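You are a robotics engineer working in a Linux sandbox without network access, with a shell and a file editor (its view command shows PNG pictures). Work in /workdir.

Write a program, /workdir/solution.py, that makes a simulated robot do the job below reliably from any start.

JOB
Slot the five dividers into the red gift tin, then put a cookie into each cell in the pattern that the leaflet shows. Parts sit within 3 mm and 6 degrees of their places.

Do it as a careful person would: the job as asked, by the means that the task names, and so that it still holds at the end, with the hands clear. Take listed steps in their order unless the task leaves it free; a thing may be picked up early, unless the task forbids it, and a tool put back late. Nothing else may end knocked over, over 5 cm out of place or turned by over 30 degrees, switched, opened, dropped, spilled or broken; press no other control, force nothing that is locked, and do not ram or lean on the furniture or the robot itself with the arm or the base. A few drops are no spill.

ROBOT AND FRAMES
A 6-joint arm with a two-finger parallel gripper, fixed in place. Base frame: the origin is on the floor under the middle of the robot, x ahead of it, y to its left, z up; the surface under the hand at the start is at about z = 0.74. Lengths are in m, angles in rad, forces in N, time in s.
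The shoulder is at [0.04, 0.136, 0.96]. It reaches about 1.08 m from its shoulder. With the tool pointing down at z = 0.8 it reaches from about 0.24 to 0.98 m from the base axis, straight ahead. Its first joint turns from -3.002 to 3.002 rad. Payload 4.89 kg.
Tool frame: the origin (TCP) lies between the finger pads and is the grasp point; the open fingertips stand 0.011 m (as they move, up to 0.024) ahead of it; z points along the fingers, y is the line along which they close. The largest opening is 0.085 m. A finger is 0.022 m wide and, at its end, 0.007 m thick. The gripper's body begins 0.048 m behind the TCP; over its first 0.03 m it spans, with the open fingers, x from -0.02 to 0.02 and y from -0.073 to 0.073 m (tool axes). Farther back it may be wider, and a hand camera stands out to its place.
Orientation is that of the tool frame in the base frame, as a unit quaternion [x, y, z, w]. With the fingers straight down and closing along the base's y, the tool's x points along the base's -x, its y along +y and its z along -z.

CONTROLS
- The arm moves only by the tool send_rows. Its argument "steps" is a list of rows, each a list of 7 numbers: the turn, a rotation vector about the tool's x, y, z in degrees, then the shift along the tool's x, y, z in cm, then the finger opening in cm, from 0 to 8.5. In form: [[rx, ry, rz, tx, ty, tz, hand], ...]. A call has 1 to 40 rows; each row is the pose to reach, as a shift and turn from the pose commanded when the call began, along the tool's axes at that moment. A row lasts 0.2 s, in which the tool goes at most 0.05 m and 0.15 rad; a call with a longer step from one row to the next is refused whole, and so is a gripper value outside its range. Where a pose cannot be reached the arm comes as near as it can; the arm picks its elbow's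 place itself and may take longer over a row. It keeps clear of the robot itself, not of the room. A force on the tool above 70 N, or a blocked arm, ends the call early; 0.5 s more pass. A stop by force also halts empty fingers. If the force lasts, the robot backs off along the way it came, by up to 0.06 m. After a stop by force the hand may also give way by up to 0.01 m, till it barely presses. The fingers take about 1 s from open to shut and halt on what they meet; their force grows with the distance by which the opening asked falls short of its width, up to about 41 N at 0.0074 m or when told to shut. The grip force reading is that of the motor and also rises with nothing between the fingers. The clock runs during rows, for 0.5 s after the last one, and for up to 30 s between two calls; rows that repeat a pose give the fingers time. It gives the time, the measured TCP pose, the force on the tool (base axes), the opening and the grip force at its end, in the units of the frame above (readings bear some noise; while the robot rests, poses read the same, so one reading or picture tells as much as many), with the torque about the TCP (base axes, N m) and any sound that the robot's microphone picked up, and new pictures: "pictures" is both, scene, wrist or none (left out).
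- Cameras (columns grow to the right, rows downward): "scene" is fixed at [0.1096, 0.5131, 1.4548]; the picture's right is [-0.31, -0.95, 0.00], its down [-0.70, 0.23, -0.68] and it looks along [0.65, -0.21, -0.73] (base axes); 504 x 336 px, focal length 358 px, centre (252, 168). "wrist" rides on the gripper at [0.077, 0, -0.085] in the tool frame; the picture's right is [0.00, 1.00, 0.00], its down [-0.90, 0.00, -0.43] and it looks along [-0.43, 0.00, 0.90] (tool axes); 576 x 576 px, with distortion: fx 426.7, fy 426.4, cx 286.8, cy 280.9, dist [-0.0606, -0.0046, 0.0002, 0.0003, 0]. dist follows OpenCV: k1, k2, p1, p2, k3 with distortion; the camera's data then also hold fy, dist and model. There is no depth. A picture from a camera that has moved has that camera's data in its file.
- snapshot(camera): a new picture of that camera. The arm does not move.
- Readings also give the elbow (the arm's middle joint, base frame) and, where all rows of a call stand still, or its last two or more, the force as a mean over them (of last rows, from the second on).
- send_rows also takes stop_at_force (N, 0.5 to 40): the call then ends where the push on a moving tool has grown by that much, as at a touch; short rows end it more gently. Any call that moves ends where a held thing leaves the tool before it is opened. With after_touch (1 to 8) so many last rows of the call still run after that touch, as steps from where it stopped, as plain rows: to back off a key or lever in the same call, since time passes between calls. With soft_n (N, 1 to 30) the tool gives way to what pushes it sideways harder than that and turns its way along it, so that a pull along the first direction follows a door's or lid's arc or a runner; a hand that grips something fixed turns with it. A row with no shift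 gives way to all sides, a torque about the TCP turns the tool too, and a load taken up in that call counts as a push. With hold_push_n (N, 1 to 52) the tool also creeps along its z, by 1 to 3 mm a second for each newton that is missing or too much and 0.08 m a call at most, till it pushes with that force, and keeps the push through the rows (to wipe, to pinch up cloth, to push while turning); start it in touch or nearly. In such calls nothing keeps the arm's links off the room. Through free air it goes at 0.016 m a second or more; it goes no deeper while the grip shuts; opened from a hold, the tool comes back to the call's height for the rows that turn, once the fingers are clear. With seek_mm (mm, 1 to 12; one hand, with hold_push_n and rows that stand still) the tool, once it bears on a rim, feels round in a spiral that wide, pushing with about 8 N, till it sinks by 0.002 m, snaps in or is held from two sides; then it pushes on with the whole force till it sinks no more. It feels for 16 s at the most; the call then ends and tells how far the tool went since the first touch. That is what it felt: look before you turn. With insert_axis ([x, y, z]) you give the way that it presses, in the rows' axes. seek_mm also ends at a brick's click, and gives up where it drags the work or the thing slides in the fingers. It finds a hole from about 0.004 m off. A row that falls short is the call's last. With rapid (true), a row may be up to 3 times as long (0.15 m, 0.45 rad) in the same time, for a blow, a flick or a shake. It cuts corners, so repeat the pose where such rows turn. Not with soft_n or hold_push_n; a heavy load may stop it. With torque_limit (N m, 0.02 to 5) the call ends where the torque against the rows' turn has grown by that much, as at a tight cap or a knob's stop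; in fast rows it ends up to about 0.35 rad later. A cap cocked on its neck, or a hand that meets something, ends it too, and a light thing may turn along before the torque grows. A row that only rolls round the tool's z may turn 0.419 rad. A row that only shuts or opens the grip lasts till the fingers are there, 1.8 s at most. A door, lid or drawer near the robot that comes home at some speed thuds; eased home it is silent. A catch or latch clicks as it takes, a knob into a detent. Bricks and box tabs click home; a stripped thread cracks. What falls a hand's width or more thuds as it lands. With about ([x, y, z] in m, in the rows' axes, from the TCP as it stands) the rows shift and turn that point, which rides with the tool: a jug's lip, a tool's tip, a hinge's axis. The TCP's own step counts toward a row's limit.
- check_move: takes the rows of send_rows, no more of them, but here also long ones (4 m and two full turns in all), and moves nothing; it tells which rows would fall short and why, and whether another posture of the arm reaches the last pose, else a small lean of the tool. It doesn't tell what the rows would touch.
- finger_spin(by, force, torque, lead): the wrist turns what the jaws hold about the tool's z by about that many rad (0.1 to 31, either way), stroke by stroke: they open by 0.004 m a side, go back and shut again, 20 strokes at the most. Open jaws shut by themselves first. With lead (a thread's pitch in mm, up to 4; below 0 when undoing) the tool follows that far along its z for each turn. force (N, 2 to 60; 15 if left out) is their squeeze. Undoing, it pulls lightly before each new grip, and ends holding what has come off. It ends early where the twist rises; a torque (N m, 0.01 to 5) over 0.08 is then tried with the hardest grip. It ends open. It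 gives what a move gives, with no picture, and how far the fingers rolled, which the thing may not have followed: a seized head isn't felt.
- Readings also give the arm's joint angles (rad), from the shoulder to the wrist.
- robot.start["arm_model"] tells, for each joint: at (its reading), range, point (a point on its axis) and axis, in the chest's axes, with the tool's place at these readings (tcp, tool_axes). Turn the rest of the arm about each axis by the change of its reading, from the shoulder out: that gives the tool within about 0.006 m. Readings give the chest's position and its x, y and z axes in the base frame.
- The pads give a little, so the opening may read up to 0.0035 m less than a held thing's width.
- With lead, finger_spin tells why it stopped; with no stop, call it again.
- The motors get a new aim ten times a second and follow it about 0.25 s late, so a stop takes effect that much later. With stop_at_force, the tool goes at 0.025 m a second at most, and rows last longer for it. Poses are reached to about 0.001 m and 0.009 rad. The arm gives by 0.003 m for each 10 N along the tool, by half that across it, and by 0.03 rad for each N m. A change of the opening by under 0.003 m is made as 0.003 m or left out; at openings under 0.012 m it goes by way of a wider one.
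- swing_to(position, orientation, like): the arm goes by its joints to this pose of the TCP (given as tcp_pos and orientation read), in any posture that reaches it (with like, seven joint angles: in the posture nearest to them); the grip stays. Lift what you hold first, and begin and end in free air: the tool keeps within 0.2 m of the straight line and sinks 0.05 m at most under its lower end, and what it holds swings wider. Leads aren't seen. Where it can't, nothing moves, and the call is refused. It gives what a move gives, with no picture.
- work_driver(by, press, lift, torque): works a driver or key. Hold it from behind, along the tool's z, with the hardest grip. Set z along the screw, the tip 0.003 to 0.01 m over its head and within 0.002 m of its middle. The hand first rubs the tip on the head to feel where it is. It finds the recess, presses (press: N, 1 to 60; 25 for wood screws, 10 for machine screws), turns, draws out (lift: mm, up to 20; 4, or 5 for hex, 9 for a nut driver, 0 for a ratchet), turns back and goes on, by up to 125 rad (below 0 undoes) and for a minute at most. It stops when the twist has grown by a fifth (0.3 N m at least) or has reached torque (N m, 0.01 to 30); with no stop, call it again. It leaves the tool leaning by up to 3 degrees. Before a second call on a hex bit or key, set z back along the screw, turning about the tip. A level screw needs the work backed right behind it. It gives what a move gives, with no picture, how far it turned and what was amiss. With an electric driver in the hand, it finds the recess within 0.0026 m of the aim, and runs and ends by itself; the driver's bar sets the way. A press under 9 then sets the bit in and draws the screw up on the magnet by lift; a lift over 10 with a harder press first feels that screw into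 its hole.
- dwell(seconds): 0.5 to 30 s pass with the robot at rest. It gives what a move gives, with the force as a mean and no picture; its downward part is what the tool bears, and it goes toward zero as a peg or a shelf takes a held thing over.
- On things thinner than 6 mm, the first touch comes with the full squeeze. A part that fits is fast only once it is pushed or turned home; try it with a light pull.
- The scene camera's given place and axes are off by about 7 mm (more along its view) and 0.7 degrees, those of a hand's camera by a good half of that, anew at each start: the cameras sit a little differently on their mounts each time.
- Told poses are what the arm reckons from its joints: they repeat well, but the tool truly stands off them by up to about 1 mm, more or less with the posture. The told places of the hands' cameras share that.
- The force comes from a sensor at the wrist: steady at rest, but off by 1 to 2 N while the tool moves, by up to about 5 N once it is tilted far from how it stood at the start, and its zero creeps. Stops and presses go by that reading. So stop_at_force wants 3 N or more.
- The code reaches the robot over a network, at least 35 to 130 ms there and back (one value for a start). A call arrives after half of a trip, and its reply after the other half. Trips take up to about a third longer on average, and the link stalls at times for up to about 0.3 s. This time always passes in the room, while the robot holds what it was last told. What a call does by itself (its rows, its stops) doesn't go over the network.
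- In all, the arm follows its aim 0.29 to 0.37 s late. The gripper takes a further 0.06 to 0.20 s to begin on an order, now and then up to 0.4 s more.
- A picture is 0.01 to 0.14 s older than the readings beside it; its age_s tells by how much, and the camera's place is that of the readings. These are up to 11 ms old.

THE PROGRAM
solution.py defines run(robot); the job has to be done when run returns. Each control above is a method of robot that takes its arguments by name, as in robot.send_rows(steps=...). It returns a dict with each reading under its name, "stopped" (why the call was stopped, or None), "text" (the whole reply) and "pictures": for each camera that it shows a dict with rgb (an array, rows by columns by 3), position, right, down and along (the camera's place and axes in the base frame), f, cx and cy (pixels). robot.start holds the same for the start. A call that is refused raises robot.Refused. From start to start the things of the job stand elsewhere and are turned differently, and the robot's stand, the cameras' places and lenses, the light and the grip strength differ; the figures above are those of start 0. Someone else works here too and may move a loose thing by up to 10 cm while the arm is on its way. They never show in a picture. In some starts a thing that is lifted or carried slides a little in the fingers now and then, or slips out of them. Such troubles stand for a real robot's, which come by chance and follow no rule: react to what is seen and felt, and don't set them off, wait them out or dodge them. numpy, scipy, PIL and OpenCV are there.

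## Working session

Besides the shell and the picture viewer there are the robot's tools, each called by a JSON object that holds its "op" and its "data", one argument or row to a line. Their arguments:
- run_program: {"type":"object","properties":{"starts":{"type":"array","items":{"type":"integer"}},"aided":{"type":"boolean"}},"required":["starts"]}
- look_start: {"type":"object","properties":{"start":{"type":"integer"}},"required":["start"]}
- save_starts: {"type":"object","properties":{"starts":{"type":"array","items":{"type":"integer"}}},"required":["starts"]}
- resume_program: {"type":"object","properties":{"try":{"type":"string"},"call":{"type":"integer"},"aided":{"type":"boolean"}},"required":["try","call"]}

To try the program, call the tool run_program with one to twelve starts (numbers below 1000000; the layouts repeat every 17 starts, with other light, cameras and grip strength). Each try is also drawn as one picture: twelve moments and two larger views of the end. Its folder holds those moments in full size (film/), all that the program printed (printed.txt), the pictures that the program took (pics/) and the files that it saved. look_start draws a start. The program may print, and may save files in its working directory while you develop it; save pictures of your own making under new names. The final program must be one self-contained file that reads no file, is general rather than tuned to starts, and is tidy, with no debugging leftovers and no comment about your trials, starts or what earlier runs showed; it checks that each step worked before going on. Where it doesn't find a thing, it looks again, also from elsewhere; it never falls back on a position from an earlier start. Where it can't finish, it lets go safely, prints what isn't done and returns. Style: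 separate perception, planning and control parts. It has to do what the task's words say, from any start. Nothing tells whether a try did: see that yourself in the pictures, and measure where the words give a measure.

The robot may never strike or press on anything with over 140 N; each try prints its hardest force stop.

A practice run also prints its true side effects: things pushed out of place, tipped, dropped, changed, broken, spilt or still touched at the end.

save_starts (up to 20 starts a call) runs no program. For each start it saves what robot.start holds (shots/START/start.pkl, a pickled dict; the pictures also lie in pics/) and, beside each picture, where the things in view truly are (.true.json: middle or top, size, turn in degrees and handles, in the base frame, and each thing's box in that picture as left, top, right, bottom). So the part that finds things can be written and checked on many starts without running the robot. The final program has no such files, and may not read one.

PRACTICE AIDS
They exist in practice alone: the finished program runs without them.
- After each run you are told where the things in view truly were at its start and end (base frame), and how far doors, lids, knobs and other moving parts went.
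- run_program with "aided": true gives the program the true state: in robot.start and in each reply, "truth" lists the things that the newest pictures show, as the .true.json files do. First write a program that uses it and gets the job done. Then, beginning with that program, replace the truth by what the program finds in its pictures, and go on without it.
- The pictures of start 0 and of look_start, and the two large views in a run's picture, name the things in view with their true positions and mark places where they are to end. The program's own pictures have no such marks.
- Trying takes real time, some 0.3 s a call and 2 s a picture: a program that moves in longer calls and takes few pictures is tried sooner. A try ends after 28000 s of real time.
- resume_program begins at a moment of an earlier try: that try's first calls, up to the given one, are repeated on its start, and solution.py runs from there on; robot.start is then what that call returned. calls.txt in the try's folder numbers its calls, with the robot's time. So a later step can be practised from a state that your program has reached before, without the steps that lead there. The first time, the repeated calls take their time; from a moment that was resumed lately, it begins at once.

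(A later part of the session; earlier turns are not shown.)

```bash
cd /workdir && ls && cat build.sh && wc -l src/*.py && cat src/a_base.py
```

```text
__pycache__
build.sh
dev
pics
runs
shots
solution.py
src
start0
v
#!/bin/sh
cd /workdir
cat src/a_base.py src/b_see.py src/c_plan.py src/d_act.py > solution.py
[ "$1" = dev ] && cat dev/rec.py >> solution.py
python3 -m py_compile solution.py
  210 src/a_base.py
  512 src/b_see.py
  347 src/c_plan.py
  509 src/d_act.py
 1578 total
"""Slot five dividers into the gift tin, then fill its ten cells as the leaflet shows."""
from dataclasses import dataclass, replace
from itertools import product

import cv2
import numpy as np
from scipy.ndimage import gaussian_filter1d
from scipy.optimize import least_squares
from scipy.spatial.transform import Rotation

# ======================================================================================
# The parts, and geometry (metres, radians, newtons; base frame)
# ======================================================================================

UP = np.array([0.0, 0.0, 1.0])
TABLE_Z = 0.74
FLOOR_Z = TABLE_Z + 0.004        # inside of the tin and of the tray
RIM_Z = TABLE_Z + 0.0225         # axis of the gold bead on the tin's rim
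RIM = (0.1117, 0.0458)           # half length and half width of that axis
BEAD = 0.0015                    # its radius
DIVIDER_HEIGHT, DIVIDER_THICKNESS, CHAMFER = 0.030, 0.003, 0.002
LONG, SHORT = 0.218, 0.086       # lengths of the dividers
GRID_Z = FLOOR_Z + DIVIDER_HEIGHT            # top of a divider in the tin
SLOT_Z = TABLE_Z + 0.006                     # bottom of a slot in the rack
RACK_Z = SLOT_Z + DIVIDER_HEIGHT             # top of a divider in the rack
RACK_PITCH, SLOT_DEPTH = 0.034, 0.010
RACK = (0.080, 0.034, 0.016)     # half length, half width and height
CELL_PITCH, ROW_OFFSET = 0.044, 0.0224
CELL_HALF = (CELL_PITCH - DIVIDER_THICKNESS) / 2
COOKIE_RADIUS = 0.0145
PANEL_Z = TABLE_Z + 0.056        # middle of the leaflet's picture "from above"
LEAFLET_LEAN = np.radians(25)

# The middles of the cells in the tin's axes: the leaflet's upper row, then its lower row.
CELLS = [(column * CELL_PITCH, row * ROW_OFFSET) for row in (1, -1) for column in range(-2, 3)]


@dataclass(frozen=True)
class Divider:
    name: str
    length: float
    in_rack: float       # place along the rack
    in_tin: float        # place along the tin
    turn: float          # angle to the tin
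    notches: tuple       # their places along it
    notched: int         # 1 if they are in its top edge, -1 if in its bottom edge


CROSSINGS = tuple((i - 1.5) * CELL_PITCH for i in range(4))
DIVIDERS = [Divider("long divider", LONG, 2 * RACK_PITCH, 0.0, 0.0, CROSSINGS, 1)] + [
    Divider(f"short divider {i + 1}", SHORT, (i - 2) * RACK_PITCH, CROSSINGS[i], np.pi / 2, (0.0,), -1)
    for i in range(4)]


@dataclass(frozen=True)
class Mark:
    """What stands out on a cookie from above: all that lies within a radius of the spine."""
    height: float
    radius: float
    contrast: tuple      # how it differs from what is round it: brighter, redder, yellower
    spine: tuple = ((0.0, 0.0),)


@dataclass(frozen=True)
class Kind:
    name: str
    height: float
    waist: float         # height at which its outline is seen
    real: tuple          # its tint against the grey tray or table
    printed: tuple       # its tint against the leaflet's paper
    mark: Mark


CASHEW = tuple((0.0006 + 0.007 * np.cos(a), -0.003 + 0.007 * np.sin(a)) for a in np.linspace(0.2, 2.94, 9))
KINDS = [Kind("snow cookie", 0.020, 0.0097, (0.40, 0.00, -0.03), (-0.20, 0.02, 0.05),
              Mark(0.012, COOKIE_RADIUS, (0.7, -0.35, -0.7))),
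         Kind("strawberry cookie", 0.016, 0.0095, (0.20, 0.34, -0.07), (-0.64, 0.36, 0.03),
              Mark(0.0165, 0.007, (0.0, 1.5, 0.0))),
         Kind("chocolate cashew cookie", 0.019, 0.0077, (-0.50, 0.20, 0.11), (-0.77, 0.11, 0.20),
              Mark(0.017, 0.0033, (0.6, 0.0, 0.3), CASHEW)),
         Kind("pandan cookie", 0.016, 0.0070, (0.00, -0.23, 0.60), (-0.74, -0.13, 0.42),
              Mark(0.016, 0.0035, (-0.3, 1.0, -1.0))),
         Kind("pineapple tart", 0.022, 0.0130, (0.15, 0.33, 0.85), (-0.55, 0.31, 0.48),
              Mark(0.022, 0.002, (-1.0, 0.0, 0.0)))]


def unit(angle):
    return np.array([np.cos(angle), np.sin(angle), 0.0])


def wrap(angle, period=2 * np.pi):
    return (angle + period / 2) % period - period / 2


def turn(rotation_vector):
    return Rotation.from_rotvec(rotation_vector).as_matrix()


def turn_of(matrix):
    return Rotation.from_matrix(matrix).as_rotvec()


def at_height(point, z):
    return np.array([point[0], point[1], z])


def apart(a, b):
    """The level distance between two points."""
    return np.hypot(*(a - b)[:2])


def ring(radii, count):
    """Level offsets on circles: a row for each direction, a column for each radius."""
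    return np.array([np.outer(radii, unit(2 * np.pi * i / count)) for i in range(count)])


@dataclass(frozen=True, eq=False)
class Place:
    """A point and a level direction, as the origin and the u axis of a thing."""
    p: np.ndarray
    angle: float

    def at(self, u, v=0.0):
        return (self.p + np.multiply.outer(u, unit(self.angle))
                + np.multiply.outer(v, unit(self.angle + np.pi / 2)))

    def local(self, points):
        return (points - self.p) @ unit(self.angle), (points - self.p) @ unit(self.angle + np.pi / 2)

    def moved(self, u, v, angle):
        return Place(self.at(u, v), self.angle + angle)

    def grid(self, half, step):
        """Points of a level square round the place: columns run along u, rows along v."""
        line = np.arange(-round(half / step), round(half / step) + 1) * step
        return self.at(line[None, :], line[:, None])


@dataclass(frozen=True, eq=False)
class Pose:
    """A tool pose: the tool's x points along the heading, then it leans about its y and cants about its x."""
    p: np.ndarray
    heading: float
    lean: float = 0.0
    cant: float = 0.0

    @classmethod
    def of(cls, p, R):
        x, y, z = R.T
        return cls(p, np.arctan2(x[1], x[0]), np.arcsin(np.clip(x[2], -1, 1)), np.arctan2(-y[2], -z[2]))

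    @property
    def R(self):
        x, c, s = unit(self.heading), np.cos(self.lean), np.sin(self.lean)
        leaning = np.column_stack([c * x + s * UP, unit(self.heading - np.pi / 2), s * x - c * UP])
        return leaning @ turn([self.cant, 0, 0]) if self.cant else leaning

    def shifted(self, shift):
        return replace(self, p=self.p + shift)

    def raised(self, height):
        return self.shifted(height * UP)

    def backed(self, distance):
        return self.shifted(-distance * self.R[:, 2])


@dataclass(frozen=True, eq=False)
class Block:
    """A box: its middle, its axes as columns, and half its size along them."""
    p: np.ndarray
    R: np.ndarray
    half: np.ndarray

    @classmethod
    def under(cls, place, half_u, half_v, height):
        """The upright block whose top has its middle at this place."""
        return cls(place.p - height / 2 * UP, turn(place.angle * UP), np.array([half_u, half_v, height / 2]))

    @classmethod
    def of(cls, divider, edge):
        """The upright divider with this top edge. Its axes run along it, through it and to its top."""
        return cls.under(edge, divider.length / 2, DIVIDER_THICKNESS / 2, DIVIDER_HEIGHT)

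    def turned(self, rotation_vector):
        """The block, turned about its own axes."""
        return replace(self, R=self.R @ turn(rotation_vector))

    def resting_on(self, z):
        return replace(self, p=at_height(self.p, z + abs(self.R[2]) @ self.half))

    def points(self, step):
        lines = [np.linspace(-half, half, int(2 * half / step) + 2) for half in self.half]
        return self.p + np.stack(np.meshgrid(*lines), -1).reshape(-1, 3) @ self.R.T

    def distance(self, points):
        return (abs((points - self.p) @ self.R) - self.half).max(-1)

    def met_at(self, origin, points, margin):
        """The heights at which lines from the origin down through the points enter the block; 0 if they miss."""
        start, rays = (origin - self.p) @ self.R, (points - origin) @ self.R + 1e-12
        middle, reach = -start / rays, (self.half + margin) / abs(rays)
        enters, leaves = (middle - reach).max(-1), (middle + reach).min(-1)
        return np.where(enters < leaves, origin[2] + enters * (points[..., 2] - origin[2]), 0.0)


class Setback(Exception):
    """A step did not work; it may be tried again."""
```

```bash
cd /workdir && cat src/b_see.py
```

```text
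# ======================================================================================
# Perception: cameras
# ======================================================================================

FINGERTIP_ROW = 315      # in a wrist picture, the fingers show below this row
FINGERTIP_DEPTH = 0.125  # their distance from the camera
BLUR = 0.9               # pixels by which gold bleeds into what lies beside it


class Camera:
    """A lens at a place. For the hand's camera, gap is the middle and the width of the room between the fingers."""

    def __init__(self, lens, position, axes, gap=None):
        self.lens, self.position, self.axes, self.gap = lens, position, axes, gap

    @classmethod
    def told(cls, picture):
        axes = np.array([picture[name] for name in ("right", "down", "along")])
        return cls(picture, np.array(picture["position"]), axes)

    def pixels(self, points):
        lens = self.lens
        x, y, z = np.moveaxis((points - self.position) @ self.axes.T, -1, 0)
        x, y = x / np.maximum(z, 1e-3), y / np.maximum(z, 1e-3)
        k1, k2, p1, p2, k3 = lens.get("dist", np.zeros(5))
        r2 = np.minimum(x * x + y * y, 2.0)
        radial = 1 + r2 * (k1 + r2 * (k2 + r2 * k3))
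        x, y = (x * radial + 2 * p1 * x * y + p2 * (r2 + 2 * x * x),
                y * radial + 2 * p2 * x * y + p1 * (r2 + 2 * y * y))
        return np.stack([lens["cx"] + lens["f"] * x, lens["cy"] + lens.get("fy", lens["f"]) * y], -1)

    def shows(self, points, margin=0):
        """Which points lie in the picture, and not behind the fingers."""
        column, row = np.moveaxis(self.pixels(points), -1, 0)
        height, width = self.lens["rgb"].shape[:2]
        inside = (np.minimum(column, width - 1 - column) > margin) & (np.minimum(row, height - 1 - row) > margin)
        if self.gap is None:
            return inside
        middle, width = self.gap
        between = abs((column - self.lens["cx"]) / self.lens["f"] * FINGERTIP_DEPTH - middle) < width / 2 - 0.003
        return inside & ((row < FINGERTIP_ROW - margin) | between)

    def pixel_size(self, points):
        return np.linalg.norm(points - self.position, axis=-1) / self.lens["f"]

    def on_level(self, sights, z):
        """Where lines of sight, given in the camera's axes, meet the level z."""
        rays = sights @ self.axes
        return self.position + rays * (z - self.position[2]) / rays[..., 2:]

    def behind(self, points, z):
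        """Where the lines of sight through these points meet the level z."""
        return self.on_level((points - self.position) @ self.axes.T, z)

    def slant(self, point):
        """How far the line of sight to a point runs on, level, for each metre that it falls."""
        return at_height(point - self.position, 0) / (self.position[2] - point[2])


class View:
    """A picture, with layers that bring out gold and red."""

    def __init__(self, camera):
        self.camera = camera
        self.rgb = camera.lens["rgb"].astype(np.float32)
        red, green, blue = cv2.split(cv2.GaussianBlur(self.rgb, (0, 0), 0.6))
        light = (red + green + blue) / 3 + 15
        self.gold = (green - blue) / light
        self.gold_on_wood = 2 * np.maximum((2 * green - red - blue) / light, -0.05)
        self.warm = np.minimum((red - blue) / light, 0.8)
        self.middle = camera.on_level(UP, TABLE_Z)

    def sample(self, layer, points):
        """The layer's values at rows and columns of points; NaN outside the picture."""
        where = np.clip(self.camera.pixels(points), -1e4, 1e4).astype(np.float32)
        return cv2.remap(layer, where, None, cv2.INTER_LINEAR, borderValue=(np.nan,) * 4)

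    def slope(self, layer, points, ways, reach, step=0.0001):
        """The layer's rise per millimetre at shifts of each point along its way, and those shifts."""
        shifts = np.arange(-round(reach / step), round(reach / step) + 1) * step
        profile = self.sample(layer, points[:, None] + shifts[:, None] * ways[..., None, :])
        return gaussian_filter1d(profile, 0.0008 / step, axis=1, order=1) * 0.001 / step, shifts


class HandCamera:
    """The camera on the gripper. How it truly sits on its mount is found from pictures of the tin."""

    def __init__(self, start):
        told = Camera.told(start["pictures"]["wrist"])
        tool = Rotation.from_quat(start["orientation"]).as_matrix()
        self.lens = told.lens
        self.mount = tool.T @ (told.position - start["tcp_pos"])
        self.mount_axes = told.axes @ tool
        self.error = np.zeros(6)

    def at(self, p, R, gap, lens=None):
        mount = self.mount + self.error[:3]
        return Camera(lens or self.lens, p + R @ mount, turn(self.error[3:]) @ self.mount_axes @ R.T, (-mount[1], gap))

    def of(self, reply, gap):
        picture = reply["pictures"]["wrist"]
        tool = Camera.told(picture).axes.T @ self.mount_axes
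        return self.at(np.array(reply["tcp_pos"]), tool, gap, picture)

    def calibrate(self, replies, tin):
        """Fit the mount and the tin to pictures from several sides. None if they don't agree."""
        views = [View(self.of(reply, reply["opening"])) for reply in replies]
        for reach, scale in ((0.012, 2.0), (0.005, 0.7), (0.002, 0.3)):
            seen = []
            for reply, view in zip(replies, views):
                view.camera = self.of(reply, reply["opening"])
                marks, sides, sought = rim_marks(view, tin, reach)
                seen.append(((marks - view.camera.position) @ view.camera.axes.T, sides, sought))

            def misses(x):
                self.error = x[:6]
                return [1000 * rim_misses(tin.moved(*x[6:]), self.of(reply, 0).on_level(sights, RIM_Z), sides)
                        for reply, (sights, sides, _) in zip(replies, seen)]

            x = least_squares(lambda x: np.concatenate([*misses(x), 600 * x[:6]]), np.r_[self.error, 0, 0, 0],
                              loss="soft_l1", f_scale=scale, x_scale=0.001).x
            left = misses(x)
            tin = tin.moved(*x[6:])
        if all(np.sum(abs(miss) < 0.8) > 0.6 * sought for miss, (*_, sought) in zip(left, seen)):
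            return tin
        self.error = np.zeros(6)
        return None


# ======================================================================================
# Perception: the tin, the rack and the dividers
# ======================================================================================

def match_shape(view, shape, z, period, around, half):
    """The place on the level z where a warm-coloured shape fits best; None if it fits nowhere."""
    step, size = max(0.002, half / 150), 0.15
    grid = Place(at_height(view.middle if around is None else around, z), 0.0).grid(half, step)
    plane, shown = view.sample(view.warm, grid), view.camera.shows(grid, 1)
    if not shown.any():
        return None
    plane = np.where(shown, plane, np.median(plane[shown]))
    best, place = 0.63, None
    for angle in np.arange(0, period, 10 * step):
        local = Place(np.zeros(3), -angle).grid(size, step)
        drawn = shape(local[..., 0], local[..., 1]).astype(np.float32)
        used = np.isfinite(drawn).astype(np.float32)
        drawn = np.nan_to_num(drawn - np.nanmean(drawn))
        mean, square = (cv2.filter2D(plane ** power, -1, used / used.sum()) for power in (1, 2))
        spread = np.sqrt((np.maximum(square - mean ** 2, 0) + 0.06 ** 2) * used.sum())
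        score = cv2.filter2D(plane, -1, drawn / np.linalg.norm(drawn)) / spread
        if score.max() > best:
            best, place = score.max(), Place(grid[np.unravel_index(score.argmax(), score.shape)], angle)
    return place


def find_tin(view, around=None, half=0.6):
    def shape(u, v):
        out = np.maximum(abs(u) - RIM[0], abs(v) - RIM[1])
        return np.where((out > -0.005) & (out < 0.012), out < 0.003, np.nan)

    return match_shape(view, shape, RIM_Z, np.pi, around, half)


def find_rack(view, around=None, half=0.6):
    """The middle of the full rack, with the long divider toward +u."""
    def shape(u, v):
        block = np.maximum(abs(u) - 2.3 * RACK_PITCH, abs(v) - 0.034)
        bar = np.maximum(abs(u - 2 * RACK_PITCH) - 0.004, abs(v) - LONG / 2)
        return np.where((block < 0.025) | (bar < 0.012), np.minimum(block, bar) < 0, np.nan)

    return match_shape(view, shape, RACK_Z - 0.015, 2 * np.pi, around, half)


def stripe_marks(view, layer, points, outward, half_width, reach):
    """The middles of a stripe in this layer near the points, and for which of them it was sought and found."""
    half_width = half_width + BLUR * view.camera.pixel_size(points)[:, None]
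    outer, shifts = view.slope(layer, points + half_width * outward, outward, reach)
    inner, _ = view.slope(layer, points - half_width * outward, outward, reach)
    sought = np.isfinite(outer + inner).all(1) & view.camera.shows(points)
    match = np.nan_to_num(np.minimum(inner.clip(0), -outer) - outer)
    return points + shifts[match.argmax(1), None] * outward, sought, sought & (match.max(1) > 0.12)


def rim_points(tin):
    """Points along the straight parts of the rim, and the side, 0 to 3, that each lies on."""
    points, sides = [], []
    for side in range(4):
        along = np.arange(0.01 - RIM[1 - side % 2], RIM[1 - side % 2] - 0.009, 0.002)
        points.append(tin.moved(0, 0, side * np.pi / 2).at(RIM[side % 2], along))
        sides += [side] * len(along)
    return np.vstack(points), np.array(sides)


def rim_marks(view, tin, reach):
    """Points on the rim's bead near where it is expected, their sides, and how many were sought."""
    points, sides = rim_points(tin)
    outward = ring([1.0], 4)[sides, 0] @ turn(-tin.angle * UP)
    sight = points - view.camera.position
    half_width = BEAD * np.hypot(1, (sight * outward).sum(1) / sight[:, 2])
    marks, sought, found = stripe_marks(view, view.gold, points, outward, half_width[:, None], reach)
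    return marks[found], sides[found], sought.sum()


def rim_misses(tin, marks, sides):
    u, v = tin.local(marks)
    return np.choose(sides, [u - RIM[0], v - RIM[1], -u - RIM[0], -v - RIM[1]])


def fixes_tin(sides, least=1.0):
    """Whether marks on these sides tell the tin's place both along and across it."""
    return np.sum(sides % 2 == 0) >= 12 * least and np.sum(sides % 2 == 1) >= 30 * least


def fit_tin(view, guess):
    """The tin near the guess, and whether the picture fixes it fully; None if the rim isn't there."""
    tin = guess
    for reach, scale in ((0.006, 1.0), (0.002, 0.3)):
        marks, sides, sought = rim_marks(view, tin, reach)
        x = least_squares(lambda x: np.r_[1000 * rim_misses(guess.moved(*x), marks, sides), x * (150, 150, 30)],
                          np.zeros(3), loss="soft_l1", f_scale=scale, x_scale=0.001).x
        tin = guess.moved(*x)
    good = abs(rim_misses(tin, marks, sides)) < 0.0008
    if good.sum() < 0.5 * sought:
        return None, False
    return tin, fixes_tin(sides[good])


def fit_top_edge(view, guess, length):
    """The line of an upright divider's top edge near the guess; None if it isn't there."""
    edge = guess
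    for reach, scale in ((0.009, 1.0), (0.002, 0.3)):
        points = edge.at(np.arange(0.006 - length / 2, length / 2 - 0.005, 0.001))
        across = unit(edge.angle + np.pi / 2)
        marks, sought, found = stripe_marks(view, view.gold_on_wood, points, across, DIVIDER_THICKNESS / 2, reach)
        if found.sum() < 15:
            return None
        u, v = edge.local(marks[found])
        fit = least_squares(lambda x: 1000 * (v - x[0] - x[1] * u), [np.median(v), 0.0],
                            loss="cauchy", f_scale=scale, x_scale=(0.001, 0.02))
        edge = edge.moved(0, *fit.x)
    return edge if np.sum(abs(fit.fun) < 0.7) > 0.4 * sought.sum() else None


def divider_ends(camera, edge, length):
    """The two points, level with the top edge, behind which the divider's outline ends."""
    corners = [edge.at(sign * u) - depth * UP for sign in (-1, 1) for u, depth in (
        (length / 2 - CHAMFER, 0), (length / 2, CHAMFER), (length / 2, DIVIDER_HEIGHT - CHAMFER))]
    u, _ = edge.local(camera.behind(np.array(corners), edge.p[2]))
    return edge.at(np.array([u.min(), u.max()]))


def fit_divider(view, guess, length):
    """The middle of the top edge of a divider that stands free, and its direction; or None."""
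    edge = fit_top_edge(view, guess, length)
    if edge is None:
        return None
    ends = divider_ends(view.camera, edge, length)
    slope, shifts = view.slope(view.gold, ends, unit(edge.angle), 0.012)
    fall = np.nan_to_num(slope * [[1], [-1]]).clip(0)
    both = gaussian_filter1d(fall, 8, axis=1).prod(0)
    near = abs(shifts - shifts[both.argmax()]) < 0.002
    if both.max() == 0 or (fall * near).max(1).min() < 0.03:
        return None
    return edge.moved(shifts[(fall * near).argmax(1)].mean(), 0, 0)


# ======================================================================================
# Perception: a divider that has fallen
# ======================================================================================

class LooseGold:
    """What a picture says for and against there being gold at a point, apart from that of known things."""
    STEP = 0.0007

    def __init__(self, view, around, golden, plain):
        self.camera = view.camera
        grid = Place(at_height(around, TABLE_Z), 0.0).grid(0.22, self.STEP)
        self.corner = grid[0, 0]
        gold = np.clip((0.36 - abs(view.sample(view.gold + view.gold_on_wood, grid) - 0.91)) / 0.15, -1, 1)
        known, other = (np.max([block.met_at(self.camera.position, grid, margin) for block in blocks], 0)
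                        for blocks, margin in ((golden, 0.001), (plain, 0.0)))
        gold = np.where(known > other, np.minimum(gold, 0.1), gold)
        self.plane = np.float32(np.dstack([np.nan_to_num(gold) * self.camera.shows(grid), np.maximum(known, other)]))

    def at(self, points):
        """From -1 to 1, for rows and columns of points; 0 for those that are hidden."""
        where = (self.camera.behind(points, TABLE_Z) - self.corner)[..., :2] / self.STEP
        gold, cover = cv2.split(cv2.remap(self.plane, np.float32(where.clip(-1e4, 1e4)), None, cv2.INTER_LINEAR))
        return gold * (points[..., 2] > cover - 0.001)


def plate_scores(golds, half, middles, axes):
    """For each of these poses of a plate, how much of its outline is filled with loose gold, in units of its face."""
    u, w = (np.linspace(1 / count - 1, 1 - 1 / count, count) for count in (26, 10))
    sides = {1: np.array(list(product(u, [1], w))), 2: np.array(list(product(u, (-0.6, 0, 0.6), [1])))}
    score = -np.mean((middles[:, None] + sides[1] * half @ axes.transpose(0, 2, 1))[..., 2] < TABLE_Z - 0.001, 1)
    for gold, (axis, spots) in product(golds, sides.items()):
        sight = np.einsum("ni,nij->nj", gold.camera.position - middles, axes)
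        points = middles[:, None] + (np.sign(sight)[:, None] * spots * half) @ axes.transpose(0, 2, 1)
        size = abs(sight[:, axis]) / np.linalg.norm(sight, axis=1) * half[1] / half[axis]
        score += size * gold.at(points).mean(1) / len(golds)
    return score


def fit_plate(golds, half, around):
    """The plate of this size that the pictures agree on best, found by breeding poses; None if there is none."""
    random = np.random.default_rng(0)
    spots = Block(at_height(around, TABLE_Z + 0.06), np.eye(3), np.array([0.12, 0.12, 0.058])).points(0.005)
    votes = np.array([gold.at(spots.reshape(25, -1, 3)).ravel() for gold in golds])
    spots = spots[(votes.min(0) > -0.5) & (votes.sum(0) > 1.5)]
    if len(spots) == 0:
        return None
    middles, axes = random.choice(spots, 4000), Rotation.random(4000, random_state=0).as_matrix()
    for spread in np.geomspace(1.0, 0.02, 40):
        scores = plate_scores(golds, half, middles, axes)
        best = np.tile(np.argsort(-scores)[:int(10 + 60 * spread)], 40)[:400]
        steps = spread * random.normal(size=(400, 6)) * random.random((400, 1))
        steps[0] = 0
        middles, axes = middles[best] + 0.02 * steps[:, :3], axes[best] @ turn(steps[:, 3:] * (0.7, 0.35, 0.35))
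    return Block(middles[0], axes[0], half), scores.max()


def find_divider(views, divider, around, golden, plain):
    """The divider, however it lies near this point among the known blocks; None if it isn't seen."""
    golds = [LooseGold(view, around, golden, plain) for view in views]
    half = np.array([divider.length, DIVIDER_THICKNESS, DIVIDER_HEIGHT]) / 2
    plate, score = fit_plate(golds, half, around) or (None, 0)
    print("s%.2f" % score, end=" ")
    if score < 0.05:
        return None
    along, through, up = plate.R.T
    if abs(along[2]) < 0.04 and abs(up[2]) < 0.15:
        plate = replace(plate, R=turn(np.cross(through, np.sign(through[2]) * UP)) @ plate.R)

    def notched(plate):
        """How plainly the notches show if the plate lies this way up."""
        lines = np.array([[(notch + shift, 0, divider.notched * depth) for notch in divider.notches
                           for depth in np.linspace(0.002, 0.013, 8)] for shift in np.linspace(-0.006, 0.006, 13)])
        gold = sum(gold.at(plate.p + lines @ plate.R.T).mean(1) for gold in golds) / len(golds)
        return np.minimum(gold[:3].mean(), gold[-3:].mean()) - gold[3:-3].min() + 0.1 * plate.R[2, 2]

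    print("notch", ["%.2f" % notched(x) for x in (plate, plate.turned([np.pi, 0, 0]))], end=" ")
    return max(plate, plate.turned([np.pi, 0, 0]), key=notched)


# ======================================================================================
# Perception: the cookies and the leaflet
# ======================================================================================

@dataclass(frozen=True, eq=False)
class Cookie:
    kind: Kind
    p: np.ndarray


def tint(rgb, ground):
    """A colour against its ground: brightness, redness and yellowness, as logarithms."""
    red, green, blue = np.moveaxis(np.log((rgb + 10) / (ground + 10)), -1, 0)
    return np.stack([(red + green) / 2, red - green, green - blue], -1)


def nearest_kind(colour, known, spread):
    """The kind whose known tint is nearest to the colour, None if none is near; and how far off it is."""
    misses = [np.linalg.norm((colour - getattr(kind, known)) / spread) for kind in KINDS]
    return KINDS[np.argmin(misses)] if min(misses) < 2 else None, min(misses)


def outline(camera, centre, height, radii, count):
    """Level rings round a cookie, stretched as its outline is by a slanting view."""
    slant = camera.slant(centre)
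    stretch = np.eye(3) + 0.5 * (height / 2 / COOKIE_RADIUS) ** 2 * np.outer(slant, slant)
    return centre + ring(radii, count) @ stretch


def round_spots(view, around, half, least):
    """Places where edges run round a circle of a cookie's size, the best first."""
    step = 0.001 if half < 0.3 else 0.002
    grid = Place(at_height(around, FLOOR_Z + 0.009), 0.0).grid(half, step)
    plane = cv2.GaussianBlur(np.log(view.sample(view.rgb, grid) + 10), (0, 0), 0.001 / step)
    dv, du = (np.nan_to_num(slope) for slope in np.gradient(plane, axis=(0, 1)))
    score = np.zeros(grid.shape[:2], np.float32)
    for x, y, _ in ring([1.0], 24)[:, 0].astype(np.float32):
        edge = np.linalg.norm(x * du + y * dv, axis=2) - 1.5 * np.linalg.norm(x * dv - y * du, axis=2)
        edge = cv2.dilate(np.clip(edge / 0.04, 0, 1), np.ones((3, 3), np.uint8))
        shift = np.c_[np.eye(2), -np.array([x, y]) * COOKIE_RADIUS / step]
        score += cv2.warpAffine(edge, shift, edge.shape[::-1]) / 24
    score = cv2.GaussianBlur(score, (0, 0), 1) * view.camera.shows(grid)
    while score.max() > least:
        row, column = np.unravel_index(score.argmax(), score.shape)
        yield grid[row, column]
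        cv2.circle(score, (int(column), int(row)), int(0.025 / step), 0, -1)


def fit_cookie(view, spot, kind):
    """The cookie whose outline is centred near the line of sight through the spot; or None."""
    centre = spot + (spot[2] - FLOOR_Z - kind.waist) * (view.camera.slant(spot) - UP)
    radii, rays = np.arange(0.010, 0.019, 0.0002), ring([1.0], 48)[:, 0, :2]
    for width in (0.003, 0.002):
        profile = np.log(view.sample(view.rgb, outline(view.camera, centre, kind.height, radii, 48)) + 10)
        edge = np.nan_to_num(np.linalg.norm(gaussian_filter1d(profile, 2, axis=1, order=1), axis=2))
        found = radii[(edge * np.exp(-0.5 * ((radii - COOKIE_RADIUS) / width) ** 2)).argmax(1)]
        fit = least_squares(lambda x: 1000 * (found - COOKIE_RADIUS) - rays @ x[:2] - x[2], np.zeros(3),
                            loss="cauchy", f_scale=0.7)
        centre = centre + at_height(fit.x / 1000, 0)
    return Cookie(kind, at_height(centre, FLOOR_Z)) if np.mean(abs(fit.fun) < 1.5) > 0.7 else None


def cookie_at(view, spot, uneven=0.45):
    """The cookie that lies in the open at this spot, on the tray or the table; or None."""
    body, ground = (outline(view.camera, spot, 0.02, radii, 24) for radii in ([0.008, 0.010, 0.012], [0.019, 0.021]))
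    shown = view.camera.shows(ground, 1)
    if shown.mean() < 0.6 or not view.camera.shows(body, 1).all():
        return None
    body, ground = view.sample(view.rgb, body).reshape(-1, 3), view.sample(view.rgb, ground)[shown]
    grey = np.median(ground, 0)
    colourful = np.linalg.norm(tint(ground, grey.mean())[:, 1:] - (0.0, 0.05), axis=1)
    if np.percentile(colourful, 70) > 0.3 or np.percentile(abs(tint(ground, grey)[:, 0]), 70) > uneven:
        return None
    colour = tint(np.median(body, 0), grey)
    kind, _ = nearest_kind(colour, "real", (0.35, 0.12, 0.22))
    return fit_cookie(view, spot, kind) if kind and colour @ kind.real > 0.3 * np.dot(kind.real, kind.real) else None


def find_cookies(view, around=None, half=0.6, least=0.88, uneven=0.45):
    spots = round_spots(view, view.middle if around is None else around, half, least)
    return [cookie for spot in spots for cookie in [cookie_at(view, spot, uneven)] if cookie]


def lies_still(view, cookie):
    """Whether the picture shows this cookie where it was."""
    seen = cookie_at(view, cookie.p + cookie.kind.waist * UP)
    return seen is not None and seen.kind is cookie.kind and apart(seen.p, cookie.p) < 0.005


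def find_tray(view):
    """The middle of the group of cookies; None if there is no such group."""
    cookies = find_cookies(view, least=0.95, uneven=0.15)
    groups = [[other for other in cookies if apart(other.p, cookie.p) < 0.15] for cookie in cookies]
    group = max(groups, key=lambda group: (len({cookie.kind for cookie in group}), len(group)), default=[])
    return np.mean([cookie.p for cookie in group], 0) if len({cookie.kind for cookie in group}) > 2 else None


def cookie_in_cell(view, cell, kind):
    """The cookie of this kind in the cell at this place, found by its mark; None if there is none."""
    mark, step = kind.mark, 0.0004
    grid = Place(cell.p + mark.height * UP, cell.angle).grid(0.028, step)
    plane = tint(view.sample(view.rgb, grid), 0.0) @ mark.contrast
    unhidden = np.abs(cell.local(view.camera.behind(grid, GRID_Z))).max(0) < CELL_HALF - 0.0005
    shown = np.float32(unhidden & view.camera.shows(grid, 1))
    plane = np.float32(np.nan_to_num(plane) * shown)

    def mean(area):
        return cv2.filter2D(plane, -1, np.float32(area)) / np.maximum(cv2.filter2D(shown, -1, np.float32(area)), 1)

    score = np.zeros_like(plane)
    for angle in np.radians(np.arange(0, 360, 15 if len(mark.spine) > 1 else 360)):
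        local = Place(np.zeros(3), angle).grid(0.018, step)[..., None, :2]
        outside = np.linalg.norm(local - mark.spine, axis=-1).min(-1) - mark.radius
        score = np.maximum(score, mean(abs(outside + 0.002) < 0.002) - mean(abs(outside - 0.0015) < 0.0015))
    score *= np.abs(cell.local(grid)).max(0) < 0.008
    best = np.unravel_index(score.argmax(), score.shape)
    return Cookie(kind, at_height(grid[best], FLOOR_Z)) if score[best] > 0.42 else None


@dataclass(frozen=True, eq=False)
class Leaflet:
    pattern: tuple       # the kind of cookie for each of CELLS
    place: Place         # of its picture "from above": u runs to the reader's right, v away from the reader


def dark_panels(view):
    """The corners of dark four-sided patches on a bright ground, clockwise from the start of a long side."""
    blue = cv2.GaussianBlur(view.rgb[..., 2], (0, 0), 0.6)
    for width, level in product((31, 91), (0.85, 0.75, 0.65, 0.55)):
        paper = cv2.morphologyEx(blue, cv2.MORPH_CLOSE, np.ones((width, width), np.uint8))
        for patch in cv2.findContours(np.uint8(blue < level * paper), cv2.RETR_LIST, cv2.CHAIN_APPROX_SIMPLE)[0]:
            hull = cv2.convexHull(patch)
            if cv2.contourArea(patch) < max(250, 0.8 * cv2.contourArea(hull)):
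                continue
            corners = np.float32(cv2.approxPolyDP(hull, 0.04 * cv2.arcLength(hull, True), True)[:, 0])
            if len(corners) == 4:
                corners = corners if cv2.contourArea(corners, True) > 0 else corners[::-1]
                sides = np.linalg.norm(np.roll(corners, -1, 0) - corners, axis=1)
                yield np.roll(corners, int(sides[1::2].sum() > sides[::2].sum()), 0)


def read_panel(view, corners):
    """The kinds of cookie in a picture of the tin from above, and how badly their colours fit."""
    drawing = cv2.getPerspectiveTransform(np.float32([[-1, 1], [1, 1], [1, -1], [-1, -1]] * np.array(RIM)), corners)

    def colours(points):
        return cv2.remap(view.rgb, cv2.perspectiveTransform(np.float32(points), drawing), None, cv2.INTER_LINEAR)

    paper = np.median(colours([list(product(np.linspace(-0.11, 0.11, 11), (-0.06, 0.06)))])[0], 0)
    cells = colours(np.array(CELLS)[:, None] + ring([0.006, 0.009, 0.012], 12).reshape(-1, 3)[:, :2]).mean(1)
    pattern, misses = zip(*(nearest_kind(colour, "printed", (0.2, 0.09, 0.13)) for colour in tint(cells, paper)))
    return pattern, sum(misses) if all(pattern.count(kind) == 2 for kind in KINDS) else np.inf


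def find_leaflet(view):
    """The pattern that the leaflet shows, and where it stands; None if it can't be read."""
    readings = [(*read_panel(view, corners), corners) for corners in dark_panels(view)]
    pattern, miss, corners = min(readings, key=lambda reading: reading[1], default=(None, np.inf, None))
    if miss > len(CELLS):
        return None
    lens = view.camera.lens
    a, b, c, d = view.camera.on_level(np.c_[(corners - (lens["cx"], lens["cy"])) / lens["f"], np.ones(4)], PANEL_Z)
    middle, right = (a + b + c + d) / 4, b + c - a - d
    right *= np.sign(np.cross(right, middle)[2])
    return Leaflet(pattern, Place(middle, np.arctan2(right[1], right[0])))
```

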